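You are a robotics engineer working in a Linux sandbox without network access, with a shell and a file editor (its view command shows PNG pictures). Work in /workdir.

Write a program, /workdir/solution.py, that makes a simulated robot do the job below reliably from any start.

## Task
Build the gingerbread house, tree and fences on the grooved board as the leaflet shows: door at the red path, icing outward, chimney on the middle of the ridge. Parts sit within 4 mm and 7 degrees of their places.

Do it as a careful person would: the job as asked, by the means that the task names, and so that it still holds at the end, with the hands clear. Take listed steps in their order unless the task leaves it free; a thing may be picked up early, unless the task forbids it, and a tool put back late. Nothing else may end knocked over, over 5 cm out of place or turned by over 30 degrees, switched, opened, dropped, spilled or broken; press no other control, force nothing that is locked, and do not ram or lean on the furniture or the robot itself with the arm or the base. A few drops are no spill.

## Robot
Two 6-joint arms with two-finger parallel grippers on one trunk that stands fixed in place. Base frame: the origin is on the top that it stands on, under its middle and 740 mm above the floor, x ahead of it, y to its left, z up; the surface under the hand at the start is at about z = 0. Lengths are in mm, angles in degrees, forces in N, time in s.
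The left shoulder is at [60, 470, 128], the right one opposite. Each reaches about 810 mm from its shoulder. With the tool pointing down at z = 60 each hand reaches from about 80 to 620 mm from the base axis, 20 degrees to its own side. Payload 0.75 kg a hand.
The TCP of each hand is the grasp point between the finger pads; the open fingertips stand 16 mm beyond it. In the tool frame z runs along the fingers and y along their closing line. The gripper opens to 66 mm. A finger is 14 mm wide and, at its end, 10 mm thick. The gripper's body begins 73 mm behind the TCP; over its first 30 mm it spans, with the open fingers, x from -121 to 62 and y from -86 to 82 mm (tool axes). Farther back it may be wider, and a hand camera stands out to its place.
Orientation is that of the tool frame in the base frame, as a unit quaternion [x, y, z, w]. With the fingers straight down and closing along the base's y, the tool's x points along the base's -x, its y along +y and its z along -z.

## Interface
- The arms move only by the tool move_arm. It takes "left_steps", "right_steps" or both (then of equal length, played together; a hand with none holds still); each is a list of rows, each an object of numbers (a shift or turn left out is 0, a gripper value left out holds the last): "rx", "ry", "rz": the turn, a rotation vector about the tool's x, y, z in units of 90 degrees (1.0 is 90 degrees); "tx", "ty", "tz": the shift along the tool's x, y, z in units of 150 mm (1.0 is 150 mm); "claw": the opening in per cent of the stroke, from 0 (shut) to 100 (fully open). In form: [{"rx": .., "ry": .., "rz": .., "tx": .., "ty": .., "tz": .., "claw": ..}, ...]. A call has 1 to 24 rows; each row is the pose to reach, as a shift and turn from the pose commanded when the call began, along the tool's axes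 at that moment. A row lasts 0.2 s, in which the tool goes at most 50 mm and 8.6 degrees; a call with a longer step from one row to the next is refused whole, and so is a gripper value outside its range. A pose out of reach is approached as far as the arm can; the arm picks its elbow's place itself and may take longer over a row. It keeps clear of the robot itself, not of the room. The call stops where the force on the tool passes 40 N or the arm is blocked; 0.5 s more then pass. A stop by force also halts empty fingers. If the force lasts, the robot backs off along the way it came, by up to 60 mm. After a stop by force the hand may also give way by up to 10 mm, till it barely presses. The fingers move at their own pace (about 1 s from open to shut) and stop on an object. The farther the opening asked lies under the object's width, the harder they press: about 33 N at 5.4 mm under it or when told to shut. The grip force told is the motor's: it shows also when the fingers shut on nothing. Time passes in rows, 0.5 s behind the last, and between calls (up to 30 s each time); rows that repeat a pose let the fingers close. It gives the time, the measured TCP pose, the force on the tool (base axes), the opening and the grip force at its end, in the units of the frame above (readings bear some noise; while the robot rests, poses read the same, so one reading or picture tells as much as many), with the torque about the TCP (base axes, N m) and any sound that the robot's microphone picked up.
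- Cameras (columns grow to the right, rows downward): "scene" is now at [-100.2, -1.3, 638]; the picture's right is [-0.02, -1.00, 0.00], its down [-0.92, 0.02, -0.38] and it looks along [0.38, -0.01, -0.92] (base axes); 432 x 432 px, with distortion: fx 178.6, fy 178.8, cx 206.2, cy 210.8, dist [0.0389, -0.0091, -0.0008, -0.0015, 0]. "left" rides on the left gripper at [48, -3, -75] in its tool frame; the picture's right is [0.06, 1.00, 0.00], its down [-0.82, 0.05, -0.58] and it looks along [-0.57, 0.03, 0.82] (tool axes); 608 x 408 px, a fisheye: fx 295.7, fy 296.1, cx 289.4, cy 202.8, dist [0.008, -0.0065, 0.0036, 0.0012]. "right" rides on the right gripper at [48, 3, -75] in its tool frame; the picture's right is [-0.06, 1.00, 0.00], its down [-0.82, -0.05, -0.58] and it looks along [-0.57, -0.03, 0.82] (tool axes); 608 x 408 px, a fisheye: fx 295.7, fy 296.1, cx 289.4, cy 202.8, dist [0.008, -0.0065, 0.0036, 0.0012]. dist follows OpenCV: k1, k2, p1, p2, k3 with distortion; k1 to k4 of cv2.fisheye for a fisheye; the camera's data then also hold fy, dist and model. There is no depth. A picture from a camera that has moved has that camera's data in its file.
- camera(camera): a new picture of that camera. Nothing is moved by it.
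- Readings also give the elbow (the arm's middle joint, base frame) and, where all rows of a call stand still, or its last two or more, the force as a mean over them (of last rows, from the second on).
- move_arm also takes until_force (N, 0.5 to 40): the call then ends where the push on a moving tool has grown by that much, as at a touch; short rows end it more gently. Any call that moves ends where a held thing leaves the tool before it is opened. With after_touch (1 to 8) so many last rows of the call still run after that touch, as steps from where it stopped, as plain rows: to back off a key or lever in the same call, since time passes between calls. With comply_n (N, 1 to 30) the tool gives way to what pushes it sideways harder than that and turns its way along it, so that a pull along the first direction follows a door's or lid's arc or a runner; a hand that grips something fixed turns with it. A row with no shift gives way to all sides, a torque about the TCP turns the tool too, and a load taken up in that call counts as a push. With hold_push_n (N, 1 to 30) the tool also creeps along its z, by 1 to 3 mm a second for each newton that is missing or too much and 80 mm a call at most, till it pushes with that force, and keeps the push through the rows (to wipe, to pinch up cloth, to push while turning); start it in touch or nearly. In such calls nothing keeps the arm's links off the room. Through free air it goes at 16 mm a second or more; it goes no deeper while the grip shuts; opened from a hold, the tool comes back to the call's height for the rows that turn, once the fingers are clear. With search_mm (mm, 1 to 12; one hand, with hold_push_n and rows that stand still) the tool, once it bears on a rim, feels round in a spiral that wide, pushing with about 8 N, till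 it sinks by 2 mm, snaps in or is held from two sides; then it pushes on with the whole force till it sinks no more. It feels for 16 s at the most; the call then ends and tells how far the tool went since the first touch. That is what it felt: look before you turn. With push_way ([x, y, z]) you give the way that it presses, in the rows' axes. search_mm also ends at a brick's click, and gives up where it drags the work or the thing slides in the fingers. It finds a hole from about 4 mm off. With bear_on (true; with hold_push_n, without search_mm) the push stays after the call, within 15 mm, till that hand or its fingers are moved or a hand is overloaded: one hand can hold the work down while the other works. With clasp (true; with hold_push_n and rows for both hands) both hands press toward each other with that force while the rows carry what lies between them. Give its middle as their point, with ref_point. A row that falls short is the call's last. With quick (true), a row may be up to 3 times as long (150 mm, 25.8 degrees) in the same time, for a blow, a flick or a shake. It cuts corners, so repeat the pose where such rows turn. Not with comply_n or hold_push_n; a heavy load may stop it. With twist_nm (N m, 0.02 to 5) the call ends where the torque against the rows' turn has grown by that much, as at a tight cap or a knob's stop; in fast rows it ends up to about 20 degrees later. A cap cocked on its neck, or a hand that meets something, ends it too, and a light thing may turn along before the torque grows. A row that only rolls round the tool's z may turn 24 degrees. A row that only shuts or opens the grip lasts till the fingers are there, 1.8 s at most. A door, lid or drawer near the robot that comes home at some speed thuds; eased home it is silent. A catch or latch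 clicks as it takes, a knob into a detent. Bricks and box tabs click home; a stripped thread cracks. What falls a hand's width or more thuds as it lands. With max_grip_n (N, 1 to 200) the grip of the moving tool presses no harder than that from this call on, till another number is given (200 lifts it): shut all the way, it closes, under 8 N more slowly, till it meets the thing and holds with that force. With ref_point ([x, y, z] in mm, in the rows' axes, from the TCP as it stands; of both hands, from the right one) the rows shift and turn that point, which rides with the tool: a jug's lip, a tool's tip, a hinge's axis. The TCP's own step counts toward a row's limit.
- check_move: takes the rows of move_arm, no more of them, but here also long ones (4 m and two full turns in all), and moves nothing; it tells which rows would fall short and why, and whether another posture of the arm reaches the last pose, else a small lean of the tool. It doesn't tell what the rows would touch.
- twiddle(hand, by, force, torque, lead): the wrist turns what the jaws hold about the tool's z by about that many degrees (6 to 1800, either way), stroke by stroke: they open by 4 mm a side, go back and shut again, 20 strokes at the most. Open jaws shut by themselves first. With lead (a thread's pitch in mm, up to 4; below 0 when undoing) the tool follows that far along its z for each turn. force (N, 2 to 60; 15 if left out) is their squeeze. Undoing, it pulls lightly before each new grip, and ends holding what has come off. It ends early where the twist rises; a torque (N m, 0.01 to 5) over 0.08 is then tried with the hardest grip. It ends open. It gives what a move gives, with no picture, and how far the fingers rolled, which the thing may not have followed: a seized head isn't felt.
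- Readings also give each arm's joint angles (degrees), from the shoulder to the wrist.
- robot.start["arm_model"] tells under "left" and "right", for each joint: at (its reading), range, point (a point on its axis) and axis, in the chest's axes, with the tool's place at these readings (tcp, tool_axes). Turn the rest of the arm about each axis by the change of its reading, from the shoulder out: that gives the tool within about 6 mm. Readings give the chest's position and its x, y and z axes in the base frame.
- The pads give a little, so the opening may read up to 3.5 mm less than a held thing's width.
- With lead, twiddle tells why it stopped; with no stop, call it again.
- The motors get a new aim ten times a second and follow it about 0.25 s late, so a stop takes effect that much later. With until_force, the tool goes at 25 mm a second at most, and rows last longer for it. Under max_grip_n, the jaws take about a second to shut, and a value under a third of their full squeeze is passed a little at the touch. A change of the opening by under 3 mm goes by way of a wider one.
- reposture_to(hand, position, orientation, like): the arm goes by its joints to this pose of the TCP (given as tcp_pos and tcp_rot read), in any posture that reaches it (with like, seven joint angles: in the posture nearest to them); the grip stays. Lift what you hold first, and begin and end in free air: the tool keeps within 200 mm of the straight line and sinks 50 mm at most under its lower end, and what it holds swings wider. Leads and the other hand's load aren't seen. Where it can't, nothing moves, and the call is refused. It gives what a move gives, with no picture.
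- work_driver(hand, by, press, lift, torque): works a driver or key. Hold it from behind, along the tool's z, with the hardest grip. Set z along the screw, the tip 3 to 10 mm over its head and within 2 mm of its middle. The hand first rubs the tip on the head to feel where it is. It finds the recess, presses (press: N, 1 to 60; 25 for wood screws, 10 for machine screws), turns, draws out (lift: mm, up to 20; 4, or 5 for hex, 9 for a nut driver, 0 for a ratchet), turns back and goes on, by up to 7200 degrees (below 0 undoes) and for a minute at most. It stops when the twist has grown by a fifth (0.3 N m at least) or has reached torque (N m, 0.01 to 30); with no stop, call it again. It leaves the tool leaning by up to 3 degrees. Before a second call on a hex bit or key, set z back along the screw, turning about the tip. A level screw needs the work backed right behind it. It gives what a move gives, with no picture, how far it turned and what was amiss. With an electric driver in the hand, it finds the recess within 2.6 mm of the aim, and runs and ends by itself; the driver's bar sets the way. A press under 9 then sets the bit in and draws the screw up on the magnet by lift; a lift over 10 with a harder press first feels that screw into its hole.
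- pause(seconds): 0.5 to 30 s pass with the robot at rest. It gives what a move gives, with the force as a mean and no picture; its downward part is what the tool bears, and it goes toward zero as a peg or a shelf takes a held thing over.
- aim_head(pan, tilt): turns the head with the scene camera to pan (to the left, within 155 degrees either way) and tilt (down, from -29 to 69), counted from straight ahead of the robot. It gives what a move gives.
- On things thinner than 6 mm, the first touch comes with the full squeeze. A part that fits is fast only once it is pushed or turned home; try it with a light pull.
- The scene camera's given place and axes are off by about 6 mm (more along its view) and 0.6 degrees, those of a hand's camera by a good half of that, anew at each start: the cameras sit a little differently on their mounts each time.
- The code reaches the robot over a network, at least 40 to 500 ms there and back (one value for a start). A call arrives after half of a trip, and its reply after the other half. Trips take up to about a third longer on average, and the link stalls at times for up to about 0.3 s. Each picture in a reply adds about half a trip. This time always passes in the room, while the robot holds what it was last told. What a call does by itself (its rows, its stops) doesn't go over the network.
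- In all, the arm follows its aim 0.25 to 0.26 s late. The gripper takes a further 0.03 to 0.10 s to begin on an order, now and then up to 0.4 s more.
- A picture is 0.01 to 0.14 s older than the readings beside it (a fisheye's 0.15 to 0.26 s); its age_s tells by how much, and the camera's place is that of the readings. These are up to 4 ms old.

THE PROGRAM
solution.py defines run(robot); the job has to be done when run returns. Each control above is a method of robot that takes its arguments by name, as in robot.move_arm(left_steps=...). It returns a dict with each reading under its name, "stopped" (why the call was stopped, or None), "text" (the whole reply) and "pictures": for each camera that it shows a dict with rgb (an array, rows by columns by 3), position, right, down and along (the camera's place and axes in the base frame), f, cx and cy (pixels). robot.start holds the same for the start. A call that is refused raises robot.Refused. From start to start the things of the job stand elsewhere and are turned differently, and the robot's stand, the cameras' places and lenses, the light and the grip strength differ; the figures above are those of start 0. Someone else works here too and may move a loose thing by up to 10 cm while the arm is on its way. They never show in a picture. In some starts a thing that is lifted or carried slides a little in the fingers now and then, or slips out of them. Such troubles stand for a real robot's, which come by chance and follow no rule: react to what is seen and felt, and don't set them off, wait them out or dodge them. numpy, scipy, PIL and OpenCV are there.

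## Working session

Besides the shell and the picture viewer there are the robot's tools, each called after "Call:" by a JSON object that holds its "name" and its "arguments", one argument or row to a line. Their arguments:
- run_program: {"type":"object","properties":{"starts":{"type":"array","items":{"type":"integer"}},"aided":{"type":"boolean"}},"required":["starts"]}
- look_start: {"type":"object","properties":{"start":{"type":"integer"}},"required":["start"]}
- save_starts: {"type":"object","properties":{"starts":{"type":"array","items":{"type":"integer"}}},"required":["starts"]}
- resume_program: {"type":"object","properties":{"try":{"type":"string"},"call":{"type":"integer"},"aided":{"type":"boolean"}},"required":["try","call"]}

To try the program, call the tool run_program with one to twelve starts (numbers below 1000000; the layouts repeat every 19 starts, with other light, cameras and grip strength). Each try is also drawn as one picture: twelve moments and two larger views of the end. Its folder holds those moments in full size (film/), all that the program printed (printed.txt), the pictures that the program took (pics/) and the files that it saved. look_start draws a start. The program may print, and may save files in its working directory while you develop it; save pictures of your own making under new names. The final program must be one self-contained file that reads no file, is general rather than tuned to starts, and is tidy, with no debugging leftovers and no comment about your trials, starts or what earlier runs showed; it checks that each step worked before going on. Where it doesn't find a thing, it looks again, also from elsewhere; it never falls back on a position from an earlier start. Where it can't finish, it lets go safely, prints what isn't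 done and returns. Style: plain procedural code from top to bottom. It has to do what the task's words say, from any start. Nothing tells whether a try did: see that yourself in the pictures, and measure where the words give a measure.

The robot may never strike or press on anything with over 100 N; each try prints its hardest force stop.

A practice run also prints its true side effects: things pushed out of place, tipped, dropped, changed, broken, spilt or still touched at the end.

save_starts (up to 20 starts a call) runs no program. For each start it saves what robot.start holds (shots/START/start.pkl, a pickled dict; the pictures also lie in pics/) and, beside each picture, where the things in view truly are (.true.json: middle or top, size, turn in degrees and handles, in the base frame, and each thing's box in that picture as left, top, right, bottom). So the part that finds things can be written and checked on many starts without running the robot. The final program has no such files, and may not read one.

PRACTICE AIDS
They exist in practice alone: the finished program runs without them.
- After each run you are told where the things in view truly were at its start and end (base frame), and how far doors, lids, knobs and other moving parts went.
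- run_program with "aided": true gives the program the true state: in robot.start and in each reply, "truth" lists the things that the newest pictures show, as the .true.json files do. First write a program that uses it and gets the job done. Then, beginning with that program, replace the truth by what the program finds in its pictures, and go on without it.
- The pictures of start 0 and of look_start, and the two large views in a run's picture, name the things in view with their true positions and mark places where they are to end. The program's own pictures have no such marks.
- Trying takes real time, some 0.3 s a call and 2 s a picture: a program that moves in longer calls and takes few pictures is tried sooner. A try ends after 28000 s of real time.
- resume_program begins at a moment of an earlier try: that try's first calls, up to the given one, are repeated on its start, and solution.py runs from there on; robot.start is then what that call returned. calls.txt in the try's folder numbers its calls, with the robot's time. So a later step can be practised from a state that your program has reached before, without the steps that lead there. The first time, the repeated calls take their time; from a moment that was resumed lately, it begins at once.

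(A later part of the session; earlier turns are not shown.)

```bash
cd /workdir; cat src/e_motion.py src/g_kit.py src/h_looking.py
```

```text
# ---------------------------------------------------------------- moving the soft arms

GIVE = np.array([0, 0.118, 0.102, 0.3, 0.3, 0])  # degrees of sag per N m
FRICTION = np.array([0.09, 0.16, 0.03, 0.17, 0.24, 0.11])  # degrees by which a moving joint trails
SCATTER = np.array([0.13, 0.2, 0.25, 0.13, 0.2, 0.17])  # degrees by which it stops off its aim
ROW_KEYS, ROW_UNITS = ("tx", "ty", "tz", "rx", "ry", "rz"), np.array([150, 150, 150, 90, 90, 90])
STROKE = 66.0
WORLD = {}


def slack(arm, q):
    """How far the commands must lie from the readings to bear the arm, and how much more to move a joint."""
    torques = weight_torques(arm, q)
    return -GIVE * torques, FRICTION + 0.06 * abs(torques)


def take_readings(reply, hands):
    for hand in hands:
        ARMS[hand].update(q=read_joints(ARMS[hand], reply), opening=reply[hand + "_gripper_width"])
        WORLD[hand] = node(true_tool(ARMS[hand]))


def rest_posture(arm):
    return solve(arm, shift(270, arm["side"] * 400, 320) @ DOWN)


def take_control(arm):
    """Moves the hand a little to a stated pose, so that the commanded pose is known."""
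    q = arm["q"] + 2 * unit(rest_posture(arm) - arm["q"])
    T = chain(arm, q)[0]
    take_readings(arm["robot"].reposture_to(hand=arm["hand"], position=T[:3, 3].tolist(), like=np.insert(q, 2, 0).tolist(),
                                            orientation=Rotation.from_matrix(T[:3, :3]).as_quat().tolist()), [arm["hand"]])
    arm["command"] = q


def rows_between(arm, a, b):
    """Joint commands that lead from a to b in steps that a row can take."""
    distance, angle = gap(chain(arm, a)[0], chain(arm, b)[0])
    if distance < 46 and angle < 8:
        return [b]
    return rows_between(arm, a, (a + b) / 2) + rows_between(arm, (a + b) / 2, b)


def send(arm, commands, opening=None):
    """Plays joint commands as rows."""
    steps = [q for a, b in zip([arm["command"], *commands], commands) for q in rows_between(arm, a, b)]
    claw = {} if opening is None else {"claw": float(np.clip(100 * opening / STROKE, 0, 100))}
    arm["shut"] = arm["shut"] if opening is None else opening == 0
    for first in range(0, len(steps), 24):
        back, batch = inv(chain(arm, arm["command"])[0]), steps[first:first + 24]
        rows = [dict(zip(ROW_KEYS, (untwist(back @ chain(arm, q)[0]) / ROW_UNITS).tolist()), **claw) for q in batch]
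        reply = arm["robot"].move_arm(**{arm["hand"] + "_steps": rows})
        take_readings(reply, [arm["hand"]])
        arm["command"] = batch[-1]
        if reply["stopped"] or "out of reach" in reply["text"]:
            arm["command"] = arm["q"] + (0 if reply["stopped"] else slack(arm, arm["q"])[0])
            raise Trouble(f"the {arm['hand']} arm was stopped: {reply['stopped'] or 'out of reach'}")


def set_opening(arm, opening):
    send(arm, [arm["command"]], opening)


def follow(arm, path):
    """Leads the readings along joint angles, one for each row, making up for sag and friction."""
    path = np.vstack([arm["q"], *path])
    ways = np.sign(np.diff(path, axis=0)) * (np.ptp(path, axis=0) > 0.1)
    commands = [q + sag + way * friction for q, way in zip(path[1:], ways) for sag, friction in [slack(arm, q)]]
    send(arm, commands + commands[-1:])


def eased(rows):
    """Shares of a way that would take so many rows at full speed, with a soft start and end."""
    count = int(np.ceil(min(rows + 3, np.sqrt(12 * rows) + (rows > 3) * rows)))
    middles = np.arange(max(count, 2)) + 0.5
    speeds = np.minimum(np.minimum(middles, middles[::-1]), 3)
    return np.cumsum(speeds) / speeds.sum()


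def glide(arm, q):
    """Goes to joint angles on a line in joint space."""
    start, poses = arm["q"], [chain(arm, p)[0] for p in np.linspace(arm["q"], q, 5)]
    rows = max(4 * np.max([np.divide(gap(A, B), (38, 7)) for A, B in zip(poses, poses[1:])]), abs(q - start).max() / 8)
    ends = np.linspace(start, q, 2 + int(rows / 19))
    for a, b in zip(ends, ends[1:]):
        follow(arm, [a + (b - a) * u for u in eased(rows / (len(ends) - 1))])


def reach_for(arm, T):
    q = joints_for(arm, T)
    if leeway(q) < 0:
        raise Trouble(f"a pose is out of the {arm['hand']} arm's reach")
    return q


def slide(arm, T, speed=12):
    """Goes straight to a tool pose, by so many mm a row."""
    start = true_tool(arm)
    way = untwist(inv(start) @ T)
    rows = max(length(way[:3]) / speed, length(way[3:]) / 4)
    follow(arm, [reach_for(arm, start @ twist(way * u)) for u in eased(rows)])


def shoulder_step(arm, q, point, drop):
    """The turn of the shoulder alone that lowers a point of the tool by so much."""
    T, pivots, axes = chain(arm, q)
    return np.eye(6)[1] * drop / -np.radians(cross(axes[1], apply(T, point) - pivots[1])[2])


def step_joints(arm, step):
    """Turns some joints a little, and leaves the others held by their friction."""
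    if leeway(arm["q"] + step) < -1:
        raise Trouble(f"a pose is out of the {arm['hand']} arm's reach")
    (sag, friction), way = slack(arm, arm["q"]), np.sign(step)
    strain = arm["command"] - arm["q"] - sag
    pull = np.where(way == 0, strain.clip(-0.7 * friction, 0.7 * friction),
                    way * (way * strain).clip(friction, friction + 0.5))
    send(arm, [arm["q"] + sag + pull + step * u for u in (0.3, 0.75, 1)])


def aim_error(arm, T, points):
    """How points of the tool must shift for it to be at T, and how the joints shift them; both are weighted.

    An error along the arc on which the shoulder lowers the tool counts less.
    """
    now, pivots, axes = chain(arm, arm["q"] + bend(arm, arm["q"]))
    points = np.vstack([points, (0, 0, -100), (0, 50, -100)])
    at, shares = apply(now, points), np.r_[np.ones(len(points) - 2), 0.15, 0.15][:, None]
    arc = cross(axes[1], at[0] - pivots[1])
    weights = np.array([(1, 0, 0), (0, 1, 0), (*(-arc[:2] / arc[2]).clip(-0.5, 0.5), 0.45)])
    J = np.radians(cross(axes[:, None], at[None] - pivots[:, None])) @ weights * shares
    return ((apply(T, points) - at) @ weights * shares).ravel(), J.reshape(6, -1).T


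def nudge(arm, T, points):
    """A small step toward a tool pose, by those joints alone that bring the points nearer than they scatter."""
    error, J = aim_error(arm, T, points)
    choices = []
    for used in itertools.product((0, 1), repeat=6):
        A = J * used
        step = np.linalg.solve(A.T @ A + 0.5 * np.eye(6), A.T @ error)
        choices.append((((error - A @ step) ** 2).sum() + 0.5 * (step ** 2).sum() + ((A * SCATTER) ** 2).sum() / 2, step))
    step_joints(arm, min(choices[1:], key=lambda choice: choice[0])[1])


def rock(arm):
    """Pushes the tool to and fro by the waist and then the wrist, which frees a part that binds."""
    base = arm["command"]
    send(arm, [base + np.eye(6)[joint] * angle * share for joint, angle in ((0, 1.0), (4, 0.9))
               for share in (1, 1, -1, -1, 0)] + [base])


def settle(arm, T, points, tolerance):
    """Brings points of the tool to where they lie with the tool at T; tells how far off they stay."""
    for tries in range(9, -1, -1):
        error = length(aim_error(arm, T, points)[0].reshape(-1, 3)).max()
        if error < tolerance * (1 if tries > 3 else 1.4) or not tries:
            return error
        if error > 6:
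            slide(arm, T)
        else:
            nudge(arm, T, points)
# ---------------------------------------------------------------- the kit

# How far a pose may be off what is believed, along and about its own axes.
LOOSE_SIGMA = np.array([3, 3, 1.5, 0.4, 0.4, 1.5])
UNCALIBRATED_SIGMA = np.array([15, 15, 15, 5, 5, 7.5])
SEATED_SIGMA = np.array([0.8, 0.4, 0.4, 1.2, 0.3, 0.3])
SETTLING_SIGMA = np.array([1.5, 1.5, 1.5, 2, 1.5, 1.5])
GRIP_SIGMA = np.array([3, 0.6, 3, 1, 4, 0.7])
KNOB_SIGMA = np.array([2, 1, 2, 3, 4, 3])
HAND_SIGMA = np.array([2, 2, 2, 0.4, 0.4, 0.4])
# Where to start a fit anew if a part may have slid in the fingers, a thing been shoved or a hand strayed.
SLIDES = ((0, 0, 0, 0, 10, 0), (0, 0, 9, 0, 0, 0), (9, 0, 0, 0, 0, 0), (0, 0, 0, 0, 22, 0))
SHOVES = ((11, 0, 0, 0, 0, 0), (0, 11, 0, 0, 0, 0))
STRAYS = ((0, 4, 0, 0, 0, 0), (0, 8, 0, 0, 0, 0))
HOUSE = shift(-40, 25, -14)
ROOF = shift(0, -60.4, 63.5) @ turn(x=SLOPE - 90) @ shift(y=-THICK / 2)
GABLES = ("door gable", "window gable")
# How a part goes in: the height over its place at which it is clear of all, the heights at which slots begin to
# mesh, the parts that it meshes with, and how far toward its back it is aimed.
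INTO_GROOVE = (34, (14,), (), 0)
INTO_GABLES = (96, (71, 41.5, 27.7), GABLES, 0.6)
INTO_TREE = (78, (56.2, 29), ("lower tree",), 0)
LAID_ON = (36, (0,), (), 0)
# In the leaflet's order: the model, the rack and the place in it, the place on the board, and how it goes in.
PARTS = {
    "door gable": ("door gable", "wall rack", (0, 28, -12), HOUSE @ shift(y=-45), *INTO_GROOVE),
    "window gable": ("window gable", "wall rack", (0, 84, -12), HOUSE @ turn(z=180) @ shift(y=-45), *INTO_GROOVE),
    "first wall": ("wall", "wall rack", (0, -28, -12), HOUSE @ turn(z=-90) @ shift(0, -42, 14), *INTO_GABLES),
    "second wall": ("wall", "wall rack", (0, -84, -12), HOUSE @ turn(z=90) @ shift(0, -42, 14), *INTO_GABLES),
    "first roof": ("roof", "roof rack", (-28, 26, -12), HOUSE @ turn(z=-90) @ ROOF, *LAID_ON),
    "second roof": ("roof", "roof rack", (-28, 88, -12), HOUSE @ turn(z=90) @ ROOF, *LAID_ON),
    "chimney": ("chimney", None, None, HOUSE @ shift(z=129.4), *LAID_ON),
    "lower tree": ("lower tree", "roof rack", (-50, -34, -12), shift(92, 35, -14), *INTO_GROOVE),
    "upper tree": ("upper tree", "roof rack", (50, -34, -8), shift(92, 35) @ turn(z=90), *INTO_TREE),
    "first fence": ("fence", "roof rack", (-50, -84, -12), shift(-100, -76, -14), *INTO_GROOVE),
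    "second fence": ("fence", "roof rack", (50, -84, -12), shift(20, -76, -14), *INTO_GROOVE),
}
RACKS = ("roof rack", "wall rack")
SAME_BOTH_WAYS = ("chimney", "upper tree")
# How the things that stand on the table may lie, and the colour by which they are sought.
LOOSE = {
    "board": ([shift(z=20)], "red"),
    "roof rack": ([shift(z=18)], "wood"),
    "wall rack": ([shift(z=18)], "wood"),
    "heap": ([np.eye(4)], "cloth"),
    "leaflet": ([np.eye(4)], "print"),
    "chimney": ([np.eye(4), shift(z=10.8) @ turn(x=88.8), shift(z=18) @ turn(y=88.8)], "ginger"),
}


def goals_of(name):
    return [PARTS[name][3] @ flip for flip in FLIPS[:1 + (name in SAME_BOTH_WAYS)]]
# ---------------------------------------------------------------- looking

SCENE = {}
NOWHERE = shift(z=-5000)
ROUGH, STALE = 12, 1  # the doubt in a thing's place, in mm, if it was seen only from afar, or before a trouble
SIGHTINGS = 6
SEARCH_SPOTS = ((450, -380), (400, 0), (420, 350), (250, -300), (220, 250), (550, -130), (550, 170))
NEAR_SEARCH, WIDE_SEARCH = (8, 4, 2, 1.5), (15, 8, 4, 2, 1.5)  # pixels, in each round of a fit


def family(name):
    """A thing and all that stands on it."""
    return [other for other, n in WORLD.items() if n["shape"] and name in lineage(WORLD, other)]


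def company(name, base):
    """A part and the family of the thing that it stands on or goes to."""
    return [name] + [other for other in family(base) if other != name]


def set_down(name, T, sigma=LOOSE_SIGMA):
    """The nodes that make a thing stand loose at T."""
    spot = shift(*T[:2, 3])
    return {name + " spot": node(spot, sigma=sigma), name: node(inv(spot) @ T, name + " spot", WORLD[name]["shape"])}


def take_view(source):
    """A new picture of the scene's camera or a hand's, in which the arms are masked out."""
    own = ARMS.get(source)
    view = make_view(SCENE["robot"].camera(camera=source)["pictures"][source], (own or SCENE)["tint"])
    if own:
        WORLD[source + " eye"] = node(camera_mount(own), source)
    for arm in ARMS.values():
        if arm is own:
            hide_boxes(view, finger_boxes(arm["opening"]), inv(camera_mount(arm)), 7)
        else:
            hide_boxes(view, arm_boxes(arm, arm["q"], arm["opening"]), inv(placed_at(WORLD, source + " eye")), 5)
    return {source + " eye": view}


def likely_places(name, views):
    """Where a loose thing may stand, going by the colours in one picture; best first."""
    (eye, view), members = *views.items(), family(name)
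    if name not in LOOSE:
        raise Trouble(f"the {name} is lost")
    pieces = [(WORLD[m]["shape"], inv(placed_at(WORLD, name)) @ placed_at(WORLD, m)) for m in members]
    known = solids({**WORLD, **{m: dict(WORLD[m], shape=None) for m in members}})
    found = hunt(view, placed_at(WORLD, eye), pieces, *LOOSE[name], known)
    return [T for gain, T in found if gain > max(0.03, found[0][0] / 2)]


def survey(names):
    """Finds things roughly in a picture of the scene's camera; what it does not show to have moved keeps its pose."""
    for arm in ARMS.values():
        go_to_rest(arm)
    views = take_view("scene")
    for name in names:
        places, middle = likely_places(name, views), WORLD[name]["shape"]["box"].mean(0)
        moved = all(length(apply(T, middle) - apply(placed_at(WORLD, name), middle)) > 20 for T in places[:3])
        if places and (moved or doubt(name) == ROUGH):
            WORLD.update(set_down(name, places[0]))
            WORLD[name + " spot"]["doubt"] = ROUGH


def agrees(nodes, tracked, share):
    """Whether that share of the edges was found: of a part that is named first, and of the rest."""
    counts = np.array([(nodes[name]["matched"], nodes[name]["shown"]) for name in tracked])
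    return all(group[:, 0].sum() + 8 >= share * group[:, 1].sum() for group in np.split(counts, [tracked[0] in PARTS]))


def best_fit(views, tracked, guesses, reaches, least):
    """Fits from the present poses and, unless that is borne out well, from each guess at some of them."""
    def matched(nodes):
        return sum(nodes[name]["matched"] for name in tracked)

    for name, n in WORLD.items():
        if name.endswith(" spot"):
            n["T"] = shift(*n["T"][:2, 3]) @ turn(z=heading(n["T"]))
        n["T"] = n.get("home", n["T"])
    best = fit(WORLD, views, tracked, reaches)
    for guess in guesses:
        if agrees(best, tracked, 0.8) and matched(best) >= least:
            break
        nodes = fit({**WORLD, **guess}, views, tracked, WIDE_SEARCH)
        best = nodes if matched(nodes) > matched(best) + 8 else best
    if not agrees(best, tracked, 0.6) or matched(best) < least:
        raise Unseen(f"the pictures don't show the {tracked[0]} where it should be")
    return best


def jiggled(name, steps):
    """Guesses at a node's pose, each off by one of the steps either way."""
    return [{name: dict(WORLD[name], T=WORLD[name]["T"] @ twist(sign * np.array(step)))}
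            for step in steps for sign in (1, -1)]


def observe(arms, tracked):
    """Fits things to new pictures of the hands' cameras. The first hand's pose is taken as it is read."""
    first = arms[0]
    WORLD[first["hand"]], WORLD[first["other"]]["sigma"] = node(true_tool(first)), HAND_SIGMA
    views = {eye: view for arm in arms for eye, view in take_view(arm["hand"]).items()}
    links = {link for name in tracked for link in lineage(WORLD, name)}
    steps = {first["other"]: STRAYS, "grip": SLIDES, **{thing + " spot": SHOVES for thing in LOOSE}}
    guesses = [guess for link in steps if link in links for guess in jiggled(link, steps[link])]
    WORLD.update(best_fit(views, tracked, [{}] + guesses, NEAR_SEARCH, 0))


def move_to_view(arm, choices):
    """Goes to the first viewpoint that there is a way to; tells whether there was one."""
    for _, _, q in choices[:8]:
        if find_way(arm, q, 15):
            travel(arm, q, STROKE)
            return True
    return False


def aim_camera(arm, name, cost, margin=35):
    other = ARMS[arm["other"]]
    if not move_to_view(arm, viewpoints(arm, WORLD, [name], "eye", surroundings(arm),
                                        arm_boxes(other, other["q"], other["opening"]), cost, 8, margin)):
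        raise Unseen(f"the {arm['hand']} hand finds no place to look at the {name} from")


def refind(arm, name, sigma):
    """Fits a loose thing to a new picture of a hand's camera, searching all of the picture if need be."""
    views = take_view(arm["hand"])

    def guesses():
        yield from (set_down(name, T, sigma) for T in likely_places(name, views)[:5])

    WORLD[arm["hand"]], WORLD[name + " spot"]["sigma"] = node(true_tool(arm)), sigma
    nodes = best_fit(views, family(name), guesses(), WIDE_SEARCH, 25)
    nodes[name + " spot"].update(sigma=LOOSE_SIGMA, doubt=0)
    return nodes


def sight_board(arm):
    """Looks at the board from a new posture and corrects both arms' errors by it."""
    seen = np.array([q for q, _, _ in arm["sightings"]] or [arm["q"] + 1000])

    def cost(postures, stands, cameras):
        novelty = length((postures[:, None] - seen) * (1, 1, 1, 0.7, 1, 0.4)).min(1).clip(None, 150)
        return np.where((stands[:, 1] > 40) & (stands[:, 2] > 200), -novelty / 8 - stands[:, 1] / 12, np.inf)

    aim_camera(arm, "board", cost, 55)
    nodes = refind(arm, "board", UNCALIBRATED_SIGMA)
    board, spot = placed_at(nodes, "board"), nodes["board spot"]
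    to_board = np.kron(np.eye(2), nodes["board"]["T"][:3, :3].T)
    doubt = np.linalg.inv(spot["information"] + 1e-3 * np.eye(6)) + np.diag([0.4] * 3 + [0.1] * 3) ** 2
    arm["sightings"].append((arm["q"], inv(placed_at(nodes, arm["hand"] + " eye")) @ board @ shift(z=-20),
                             np.linalg.cholesky(np.linalg.inv(to_board @ doubt @ to_board.T)).T))
    foot, misfit = adjust(list(ARMS.values()), shift(*board[:2, 3]) @ turn(z=heading(board)))
    WORLD.update(set_down("board", foot @ shift(z=20)), **{hand: node(true_tool(a)) for hand, a in ARMS.items()})
    if misfit > 2.5:
        for a in ARMS.values():
            a.update(sightings=[], errors=np.zeros(18))
        raise Trouble("the board was moved while it was being measured")


def calibrate():
    """Learns from views of the board how far the arms and the scene's camera are off their readings."""
    for arm in ARMS.values():
        while len(arm["sightings"]) < SIGHTINGS:
            sight_board(arm)
        go_to_rest(arm)
    nodes = {**WORLD, "board spot": dict(WORLD["board spot"], sigma=None),
             "scene eye": dict(WORLD["scene eye"], sigma=3 * HAND_SIGMA)}
    nodes = fit(nodes, take_view("scene"), ["board"], (6, 4, 2, 1.5))
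    if agrees(nodes, ["board"], 0.55) and nodes["board"]["matched"] > 25:
        WORLD["scene eye"] = node(nodes["scene eye"]["T"])


def free_arm_near(name):
    place = placed_at(WORLD, name)[:3, 3]
    return min(ARMS.values(), key=lambda arm: length(arm["shoulder"] - place) + 1000 * len(held_by(arm["hand"])))


def look_closely(name):
    arm, nearest = free_arm_near(name), 250 if doubt(name) == ROUGH else 0

    def cost(postures, stands, cameras):
        return np.where(stands[:, 2] > nearest, abs(postures - arm["q"]).max(1) / 20 + abs(stands[:, 1] - 60) / 5, np.inf)

    if not holder():
        go_to_rest(ARMS[arm["other"]])
    aim_camera(arm, name, cost)
    WORLD.update(refind(arm, name, 2 * LOOSE_SIGMA if arm["sightings"] else UNCALIBRATED_SIGMA))


def find(name):
    """Fits a loose thing from near by: where it is believed to be, or else wherever a search of the table shows it."""
    def places():
        yield placed_at(WORLD, name)
        survey([name])
        yield placed_at(WORLD, name)
        yield from (shift(*spot) @ LOOSE[name][0][0] for spot in SEARCH_SPOTS)

    for T in places():
        if T[2, 3] > -100:
            known = doubt(name) == STALE
            WORLD.update(set_down(name, T))
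            WORLD[name + " spot"]["doubt"] = STALE if known else ROUGH
            try:
                look_closely(name)
                if gap(T, placed_at(WORLD, name))[0] > 40 or name in PARTS:
                    look_closely(name)
                return
            except Unseen:
                WORLD.update(set_down(name, NOWHERE))
    raise Unseen(f"the {name} is nowhere to be seen")
```

```bash
cd /workdir; cat src/f_planning.py
```

```text
# ---------------------------------------------------------------- planning: room, ways and viewpoints

ROOM = np.array([(-150, -610, 0), (660, 610, 900)], float)
LINK_RADIUS, ARM_GAP = 45.0, 9.0
BODY_POINTS = np.vstack([surface_points(prism(rectangle(a[0], b[0], a[1], b[1]), a[2], b[2], "white"), 9)
                         for a, b in BODY])
BODY_CORNERS = np.vstack([corners(box) for box in BODY])
# The camera's mast and the arms' feet, as balls.
FIXTURES = np.vstack([np.linspace((0, 0, 20, 55), (0, 0, 0, 55), 3), np.linspace((0, 0, 0, 32), (-225, 0, 660, 32), 90),
                      *(np.linspace((60, y, -10, 115), (60, y, 90, 70), 6) for y in (470, -470))])


DICE = dict(source=np.random.default_rng(0), spread=0.0)


def whim(count):
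    """Random extra costs, so that what is tried after a trouble differs from what has failed."""
    return DICE["spread"] * DICE["source"].random(count)


def held_by(hand):
    return [name for name, n in WORLD.items() if n["shape"] and hand in lineage(WORLD, name)]


@functools.cache
def hand_points(opening):
    return np.vstack([BODY_POINTS, *finger_boxes(opening)])


def arm_cloud(arm, q, opening):
    """An arm as balls: rows of x, y, z and radius."""
    T, pivots, _ = chain(arm, q + bend(arm, q))
    hand = apply(T, hand_points(round(opening)))
    links = np.vstack([np.linspace(pivots[a], pivots[b], 12) for a, b in ((1, 2), (2, 4))])
    return np.vstack([np.c_[hand, np.full(len(hand), 3.0)], np.c_[links, np.full(len(links), LINK_RADIUS)]])


def doubt(name):
    return WORLD[lineage(WORLD, name)[-1]].get("doubt", 0)


def thing_cloud(without=()):
    """The things as balls; what is known only roughly is made larger."""
    return np.vstack([FIXTURES] + [np.insert(apply(placed_at(WORLD, name), n["shape"]["points"]), 3, doubt(name), 1)
                                   for name, n in WORLD.items() if n["shape"] and name not in without])


def surroundings(arm):
    other = ARMS[arm["other"]]
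    balls = arm_cloud(other, other["q"], other["opening"]) + (0, 0, 0, ARM_GAP)
    return np.vstack([thing_cloud(held_by(arm["hand"])), balls])


def hand_room(T, opening, cloud):
    """The gap between a hand at T and the balls of the cloud, the table and the room's bounds."""
    near = cloud[length(cloud[:, :3] - apply(T, (-20, 0, -90))) < 200 + cloud[:, 3]]
    tips = corners(((-6.5, -opening / 2 - 8, 16), (6.5, opening / 2 + 8, 16)))
    outer = apply(T, np.vstack([BODY_CORNERS, tips]))
    return min((hand_distance(apply(inv(T), near[:, :3]), opening) - near[:, 3]).min(initial=65),
               (outer - ROOM[0]).min(), (ROOM[1] - outer).min())


def link_room(pivots, cloud):
    upper = pivots[2] - pivots[1]
    crook = pivots[2] - UPPER_ARM[0] * unit(cross(cross(upper, pivots[4] - pivots[2]), upper))
    gaps = [pivots[4, 2] - LINK_RADIUS, (np.array([crook, pivots[2]]) - ROOM[0]).min() - 25,
            (ROOM[1] - np.array([crook, pivots[2]])).min() - 25]
    for a, b in ((0.35 * pivots[1] + 0.65 * pivots[2], pivots[2]), (pivots[2], pivots[4])):
        along = ((cloud[:, :3] - a) @ (b - a) / length(b - a) ** 2).clip(0, 1)
        gaps.append((length(cloud[:, :3] - a - along[:, None] * (b - a)) - cloud[:, 3]).min() - LINK_RADIUS)
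    return min(gaps)


def arm_room(arm, q, opening, cloud):
    """The gap between the arm, with what it holds, and the cloud."""
    T, pivots, _ = chain(arm, q + bend(arm, q))
    gaps = [hand_room(T, opening, cloud), link_room(pivots, cloud)]
    for name in held_by(arm["hand"]):
        at, box = T @ inv(WORLD[arm["hand"]]["T"]) @ placed_at(WORLD, name), WORLD[name]["shape"]["box"]
        gaps += [(box_distance(box, apply(inv(at), cloud[:, :3])) - cloud[:, 3]).min(), apply(at, corners(box))[:, 2].min()]
    return min(gaps)


def sweep(arm, a, b):
    """About how far any part of the hand or its load goes between two postures."""
    poses = [chain(arm, q)[0] for q in np.linspace(a, b, 3)]
    return sum(np.dot(gap(A, B), (1, 2.2)) for A, B in zip(poses, poses[1:])) + abs(a - b).max()


def detours(arm, start, goal, at_random):
    """Postures that a way may lead through: back from its ends, over its line, toward the shoulder, and anywhere."""
    for end, back in itertools.product((start, goal), (50, 110)):
        yield joints_for(arm, true_tool(arm, end) @ shift(z=-back))
    for share, rise, pull in itertools.product((0, 0.25, 0.5, 0.75, 1), (0, 30, 70, 120, 180), (0, 70, 160)):
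        T = true_tool(arm, start + (goal - start) * share)
        if rise or pull:
            yield joints_for(arm, shift(*pull * unit((arm["shoulder"] - T[:3, 3]) * (1, 1, 0)) + (0, 0, rise)) @ T)
    for share in np.linspace(0, 1, 60 * at_random):
        yield start + (goal - start) * share + DICE["source"].normal(0, 15, 6)


def find_way(arm, goal, margin):
    """Postures that lead to the goal through free air, or None; near the ends the margin may be as small as there."""
    cloud, start, opening = surroundings(arm), arm["q"], arm["opening"]
    ends = [(q, min(arm_room(arm, q, opening, cloud), margin) - 2.5) for q in (start, goal)]

    def spare(q):
        need = min([margin] + [room + 0.15 * sweep(arm, q, end) for end, room in ends])
        return arm_room(arm, q, opening, cloud) - need

    def passable(a, b):
        done, total = 0, sweep(arm, a, b) + 1e-6
        while done < total:
            room = spare(a + (b - a) * done / total)
            if room < 0:
                return False
            done += max(7, 1.5 * room)
        return True

    if ends[1][1] < -ARM_GAP:
        return None
    if passable(start, goal):
        return [goal]
    postures = [start, goal] + [q for q in detours(arm, start, goal, margin < 15) if leeway(q) > 0 and spare(q) > 0]
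    costs = length((np.array(postures)[:, None] - postures) * (1, 1, 1, 0.7, 0.7, 0.3)) + 15
    costs[0, 1], checked = 0, set()
    for _ in range(400):
        before, way = dijkstra(costs, indices=0, return_predecessors=True)[1], [1]
        if before[1] < 0:
            break
        while way[0]:
            way.insert(0, before[way[0]])
        for a, b in zip(way, way[1:]):
            if (a, b) not in checked and not passable(postures[a], postures[b]):
                costs[a, b] = costs[b, a] = 0
                break
            checked.add((a, b))
        else:
            return [postures[i] for i in way[1:]]
    return None


def travel(arm, goal, opening=None):
    """Goes to a posture through free air, with the fingers at their narrower; the other arm makes way if it can."""
    other, margin = ARMS[arm["other"]], 22 if len(arm["sightings"]) > 1 else 50
    if opening and opening < arm["opening"] - 2:
        set_opening(arm, opening)
    way = find_way(arm, goal, margin) or find_way(arm, goal, margin / 2)
    if not way and not held_by(other["hand"]):
        for q in find_way(other, rest_posture(other), 15) or []:
            glide(other, q)
        way = find_way(arm, goal, margin / 2)
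    if not way:
        raise Trouble(f"there is no free way for the {arm['hand']} arm")
    for q in way:
        glide(arm, q)
    if opening and opening > arm["opening"] + 2:
        set_opening(arm, opening)


def go_to_rest(arm):
    if abs(arm["q"] - rest_posture(arm)).max() > 8:
        travel(arm, rest_posture(arm))


def arm_boxes(arm, q, opening):
    """The corners of boxes that enclose an arm, in the base frame."""
    T, pivots, _ = chain(arm, q + bend(arm, q))
    boxes = [apply(T, box) for box in finger_boxes(opening) + [corners(box) for box in BODY]]
    balls = np.vstack([np.linspace(pivots[a], pivots[b], 7) for a, b in ((1, 2), (2, 4))])
    return boxes + [ball + corners(((-36,) * 3, (36,) * 3)) for ball in balls]


# Camera poses around a point: turn, height, distance, roll, and how far the point lies off the picture's middle.
STANDS = np.array(list(itertools.product(range(0, 360, 15), (22, 34, 46, 60, 78, 100), (190, 235, 290, 360),
                                         (-80, -40, 0, 40, 80), (8, 22))), float)
STAND_POSES = np.array([turn(z=a) @ turn(y=-b) @ shift(x=d) @ turn(y=-90) @ turn(z=-90 + r) @ turn(x=-off)
                        for a, b, d, r, off in STANDS])


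def blank_view(arm, camera, opening, boxes):
    """What would be hidden in a picture from that place."""
    view = dict(pic=arm["lens"], range=lens_range(arm["lens"]))
    hide_boxes(view, finger_boxes(opening), inv(camera_mount(arm)), 7)
    hide_boxes(view, boxes, inv(camera), 5)
    return view


def viewpoints(arm, nodes, tracked, other, cloud, boxes, cost, count, margin=35):
    """Postures, best first, from which the arm's camera would see the tracked things, each with the error left.

    cost(postures, stands, cameras) ranks the places; of each direction the best free one is tried.
    """
    name = tracked[0]
    cameras = shift(*apply(placed_at(nodes, name), nodes[name]["shape"]["box"].mean(0))) @ STAND_POSES
    postures = solve(arm, cameras @ inv(camera_mount(arm))) - arm["errors"][:6]
    costs = np.where(leeway(postures) > 4, cost(postures, STANDS, cameras) + 4 * whim(len(STANDS)), np.inf)
    found, tries = [], {}
    for i in np.argsort(costs)[:np.isfinite(costs).sum()]:
        direction = tuple(STANDS[i, :2])
        tries[direction] = tries.get(direction, 0) + 1
        if len(found) < count and tries[direction] < 7 and arm_room(arm, postures[i], STROKE, cloud) > margin:
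            tries[direction] = 7
            scene = dict(nodes, eye=node(cameras[i], sigma=None if other == "eye" else HAND_SIGMA))
            error = foreseen_error(scene, blank_view(arm, cameras[i], STROKE, boxes), "eye", tracked, other)
            found.append((error, costs[i], postures[i]))
    return sorted(found, key=lambda item: item[0] + 0.08 * item[1])


# ---------------------------------------------------------------- planning: grasps and hand-overs
# A grasp is the tool's pose in the part's frame, the width that it closes on, and a cost.

PAD = np.array(list(itertools.product((-5, 0, 5), (0,), (14, 8, 2.5, -4))), float)
FLIPS = (np.eye(4), turn(z=180))
PLAY, LEAST_PLAY, DRAW_BACK = 19.0, 8.0, 38.0


def edge_grasps(shape):
    """Grasps over a plate's edge, leaning in the plate's plane."""
    slab, grasps, depths = shape["prisms"][0], [], np.arange(-110, 60, 2.0)
    middle = shape["points"][:, 2].mean()
    for tilt, across in itertools.product((0, 10, -10, 20, -20, 30, -30, 45, -45, 60, -60, 75, -75, 90, -90, 120, -120),
                                          range(-70, 71, 10)):
        line = shift(z=middle) @ turn(y=tilt) @ DOWN @ shift(x=across)
        pads = apply(line, PAD + np.outer(depths, (0, 0, 1))[:, None]).reshape(-1, 3)
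        cover = inside_outline(slab, pads[:, [0, 2]]).reshape(len(depths), -1).mean(1)
        first = np.argmax(cover > 0.7)
        for k in (first, first + 3, first + 7):
            if k < len(depths) and cover[k] > 0.7:
                T = line @ shift(z=depths[k])
                cost = 2 * (1 - cover[k]) + abs(apply(T, (0, 0, 8))[0]) / 40
                grasps += [dict(T=T @ flip, width=THICK, cost=cost) for flip in FLIPS]
    return grasps


def knob_grasps():
    """Grasps of a roof's knob with the fingertips; the hand's camera should face the icing."""
    knob = shift(0, -THICK / 2 - KNOB_HEIGHT / 2 - 3.5, KNOB_AT)
    return [dict(T=knob @ turn(y=roll) @ turn(x=lean) @ turn(z=90) @ DOWN @ FLIPS[flip] @ shift(z=-8),
                 width=2 * KNOB_RADIUS, cost=flip + ((lean - 30) / 25) ** 2 + (roll / 35) ** 2)
            for lean in (20, 25, 30, 35, 45, 60, 75, 90) for roll in (0, 15, -15, 30, -30, 45, -45) for flip in (0, 1)]


def block_grasps():
    """Grasps of the chimney, across its depth or its width."""
    return [dict(T=shift(z=height) @ turn(z=side) @ turn(y=tilt) @ DOWN @ flip @ shift(z=-back), width=width,
                 cost=side / 300 + back / 15 + abs(height - 38) / 20)
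            for side, width in ((0, 23.6), (90, 38.0)) for tilt in range(-100, 101, 10) for flip in FLIPS
            for height in (24, 32, 38) for back in (2, 7, 10, 12)]


@functools.cache
def make_grasps(name):
    shape = MODELS[name]
    grasps = block_grasps() if name == "chimney" else edge_grasps(shape)
    if name == "roof":
        grasps = knob_grasps() + [dict(grasp, cost=grasp["cost"] + 5) for grasp in grasps]
    return grasps


def grasp_room(T, opening, cloud, need=2.5):
    """The room round a hand at T and drawn back from there; a thinned cloud rules most places out."""
    room = hand_room(T, opening, cloud[::11])
    for back in (0, DRAW_BACK):
        room = min(room, hand_room(T @ shift(z=-back), opening, cloud)) if room > need else room
    return room


def station(name, grasps, T, lift, play):
    """A place where a part is taken or left, with what each grasp costs each arm there in reach."""
    tools, own = T @ np.array([grasp["T"] for grasp in grasps]), apply(T, WORLD[name]["shape"]["points"])
    cloud = np.vstack([thing_cloud([name]), np.c_[own, np.zeros(len(own))]])
    reach, least = {}, np.array([grasp.get("least", 3) for grasp in grasps])
    for hand, arm in ARMS.items():
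        spare = np.min([leeway(solve(arm, U) - arm["errors"][:6])
                        for U in (tools, tools @ shift(z=-DRAW_BACK), shift(z=lift) @ tools)], 0)
        reach[hand] = np.where(spare > least, 2 * np.exp(-spare.clip(0) / 5) + 1.5 * (1 + tools[:, 2, 2]), np.inf)
    return dict(tools=tools, openings=[grasp["width"] + play for grasp in grasps], cloud=cloud, reach=reach, least=least,
                near=cloud[length(cloud[:, :3] - T[:3, 3]) < 330])


def crowding(place, hand, i):
    """What a grasp costs at a station for lack of room."""
    need = 0.8 * place["least"][i]
    room = grasp_room(place["tools"][i], place["openings"][i], place["near"], need)
    if room < need or link_room(chain(ARMS[hand], solve(ARMS[hand], place["tools"][i]))[1], place["cloud"][::3]) < 10:
        return np.inf
    return 3 * np.exp(-room / 4)


def cheapest(hand, costs, places, most):
    """The (cost, number) of the best grasps that suit an arm at all these stations."""
    costs, found = costs + sum(place["reach"][hand] for place in places), []
    for i in np.argsort(costs)[:np.isfinite(costs).sum()]:
        cost, limit = costs[i], found[-1][0] if len(found) == most else np.inf
        for place in places:
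            cost += crowding(place, hand, i) if cost < limit else 0
        if cost < limit:
            found = sorted(found + [(cost, i)])[:most]
    return found


MEETINGS = np.array([shift(x, y, z) @ turn(z=yaw) @ turn(x=lean) @ turn(y=tilt)
                     for x, y, z in itertools.product((230, 310), (-90, 0, 90), (260, 330))
                     for yaw in range(0, 360, 30) for lean in (0, 40, -40) for tilt in range(-90, 91, 15)])


def hands_apart(given, taken):
    """The gap between two hands that hold the same part."""
    points = apply(inv(given["T"]) @ taken["T"], hand_points(round(taken["width"] + PLAY))[::3])
    return min(hand_distance(points, given["width"] + play).min() for play in (0, PLAY))


def meeting(name, giver, given, taker, taken):
    """A pose of the part in the air at which one hand can take it from the other, or None."""
    box = WORLD[name]["shape"]["box"]
    poses, cloud = MEETINGS @ shift(*-box.mean(0)), thing_cloud([name])[::3]
    postures = [solve(arm, poses @ grasp["T"] @ shift(z=-back)) - arm["errors"][:6]
                for arm, grasp in ((giver, given), (taker, taken)) for back in (0, DRAW_BACK)]
    spare = np.min([leeway(q) for q in postures], 0)
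    scores = np.where(spare > 5, spare.clip(None, 18) + 15 * poses[:, 2, 2] + 8 * whim(len(poses)), -np.inf)
    for i in np.argsort(-scores)[:min(40, np.isfinite(scores).sum())]:
        pivots = chain(taker, postures[2][i])[1]
        if (min(hand_room(poses[i] @ grasp["T"], STROKE, cloud) for grasp in (given, taken)) > 35
                and (box_distance(box, apply(inv(poses[i]), cloud[:, :3])) - cloud[:, 3]).min() > 35
                and link_room(chain(giver, postures[0][i])[1], cloud) > 30
                and link_room(pivots, np.vstack([cloud, arm_cloud(giver, postures[0][i], STROKE)])) > 30):
            return poses[i]
    return None


def plan_relay(name, grasps, givers, takers, least):
    """The best hand-over from one of the givers to one of the takers, each a (cost, hand, grasp's number, goal)."""
    knuckles = np.array([apply(grasp["T"], (0, 0, -35)) for grasp in grasps])
    pairs = [(0.3 * a[0] + b[0], length(knuckles[a[2]] - knuckles[b[2]]), a, b)
             for a in givers for b in takers if a[1] != b[1]]
    rated = [(cost + 2 + 6 * np.exp(-apart / 10), a, b)
             for cost, _, a, b in sorted(pairs, key=lambda pair: pair[0] - min(pair[1], 110) / 15)[:1000]
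             for apart in [hands_apart(grasps[a[2]], grasps[b[2]])] if apart > least]
    for cost, (_, giver, i, _), (_, taker, j, goal) in sorted(rated)[:15]:
        place = meeting(name, ARMS[giver], grasps[i], ARMS[taker], grasps[j])
        if place is not None:
            return [dict(cost=cost, hand=giver, grasp=grasps[i], taken=grasps[j], meeting=place)]
    return []


def plan_carry(name, grasps, goals, lift, holding=None):
    """The hand and grasp that bring a part on: to a goal, or else to a meeting where the other hand takes it.

    `holding` is the hand and the grasp that hold it already, if any.
    """
    grasps = grasps + ([holding[1]] if holding else [])
    costs, least = np.array([grasp["cost"] for grasp in grasps]) + whim(len(grasps)), 6 if holding else 11
    sources = [] if holding else [station(name, grasps, placed_at(WORLD, name), 30, PLAY)]
    firsts = {holding[0]: np.r_[np.full(len(grasps) - 1, np.inf), 0]} if holding else dict.fromkeys(HANDS, costs)
    targets = list(enumerate(station(name, grasps, goal, lift, LEAST_PLAY) for goal in goals))
    plans = [dict(cost=cost, hand=hand, grasp=grasps[i], goal=k) for hand, first in firsts.items()
             for k, target in targets for cost, i in cheapest(hand, first, [target] + sources, 1)]
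    if not holding and min([plan["cost"] for plan in plans], default=np.inf) > 6 or not plans:
        givers = [(cost, hand, i, None) for hand, first in firsts.items() for cost, i in cheapest(hand, first, sources, 400)]
        takers = [(cost, hand, j, k) for hand in HANDS for k, target in targets
                  for cost, j in cheapest(hand, costs, [target], 50)]
        sideways = [(costs[j], hand, j, None) for hand in HANDS for j, grasp in enumerate(grasps) if grasp["T"][2, 2] > -0.1]
        plans += plan_relay(name, grasps, givers, takers, least)
        plans = plans or takers and plan_relay(name, grasps, sorted(givers)[:20], sideways, least)
    if not plans:
        raise Trouble(f"no grasp brings the {name} to its place")
    return min(plans, key=lambda plan: plan["cost"])
```

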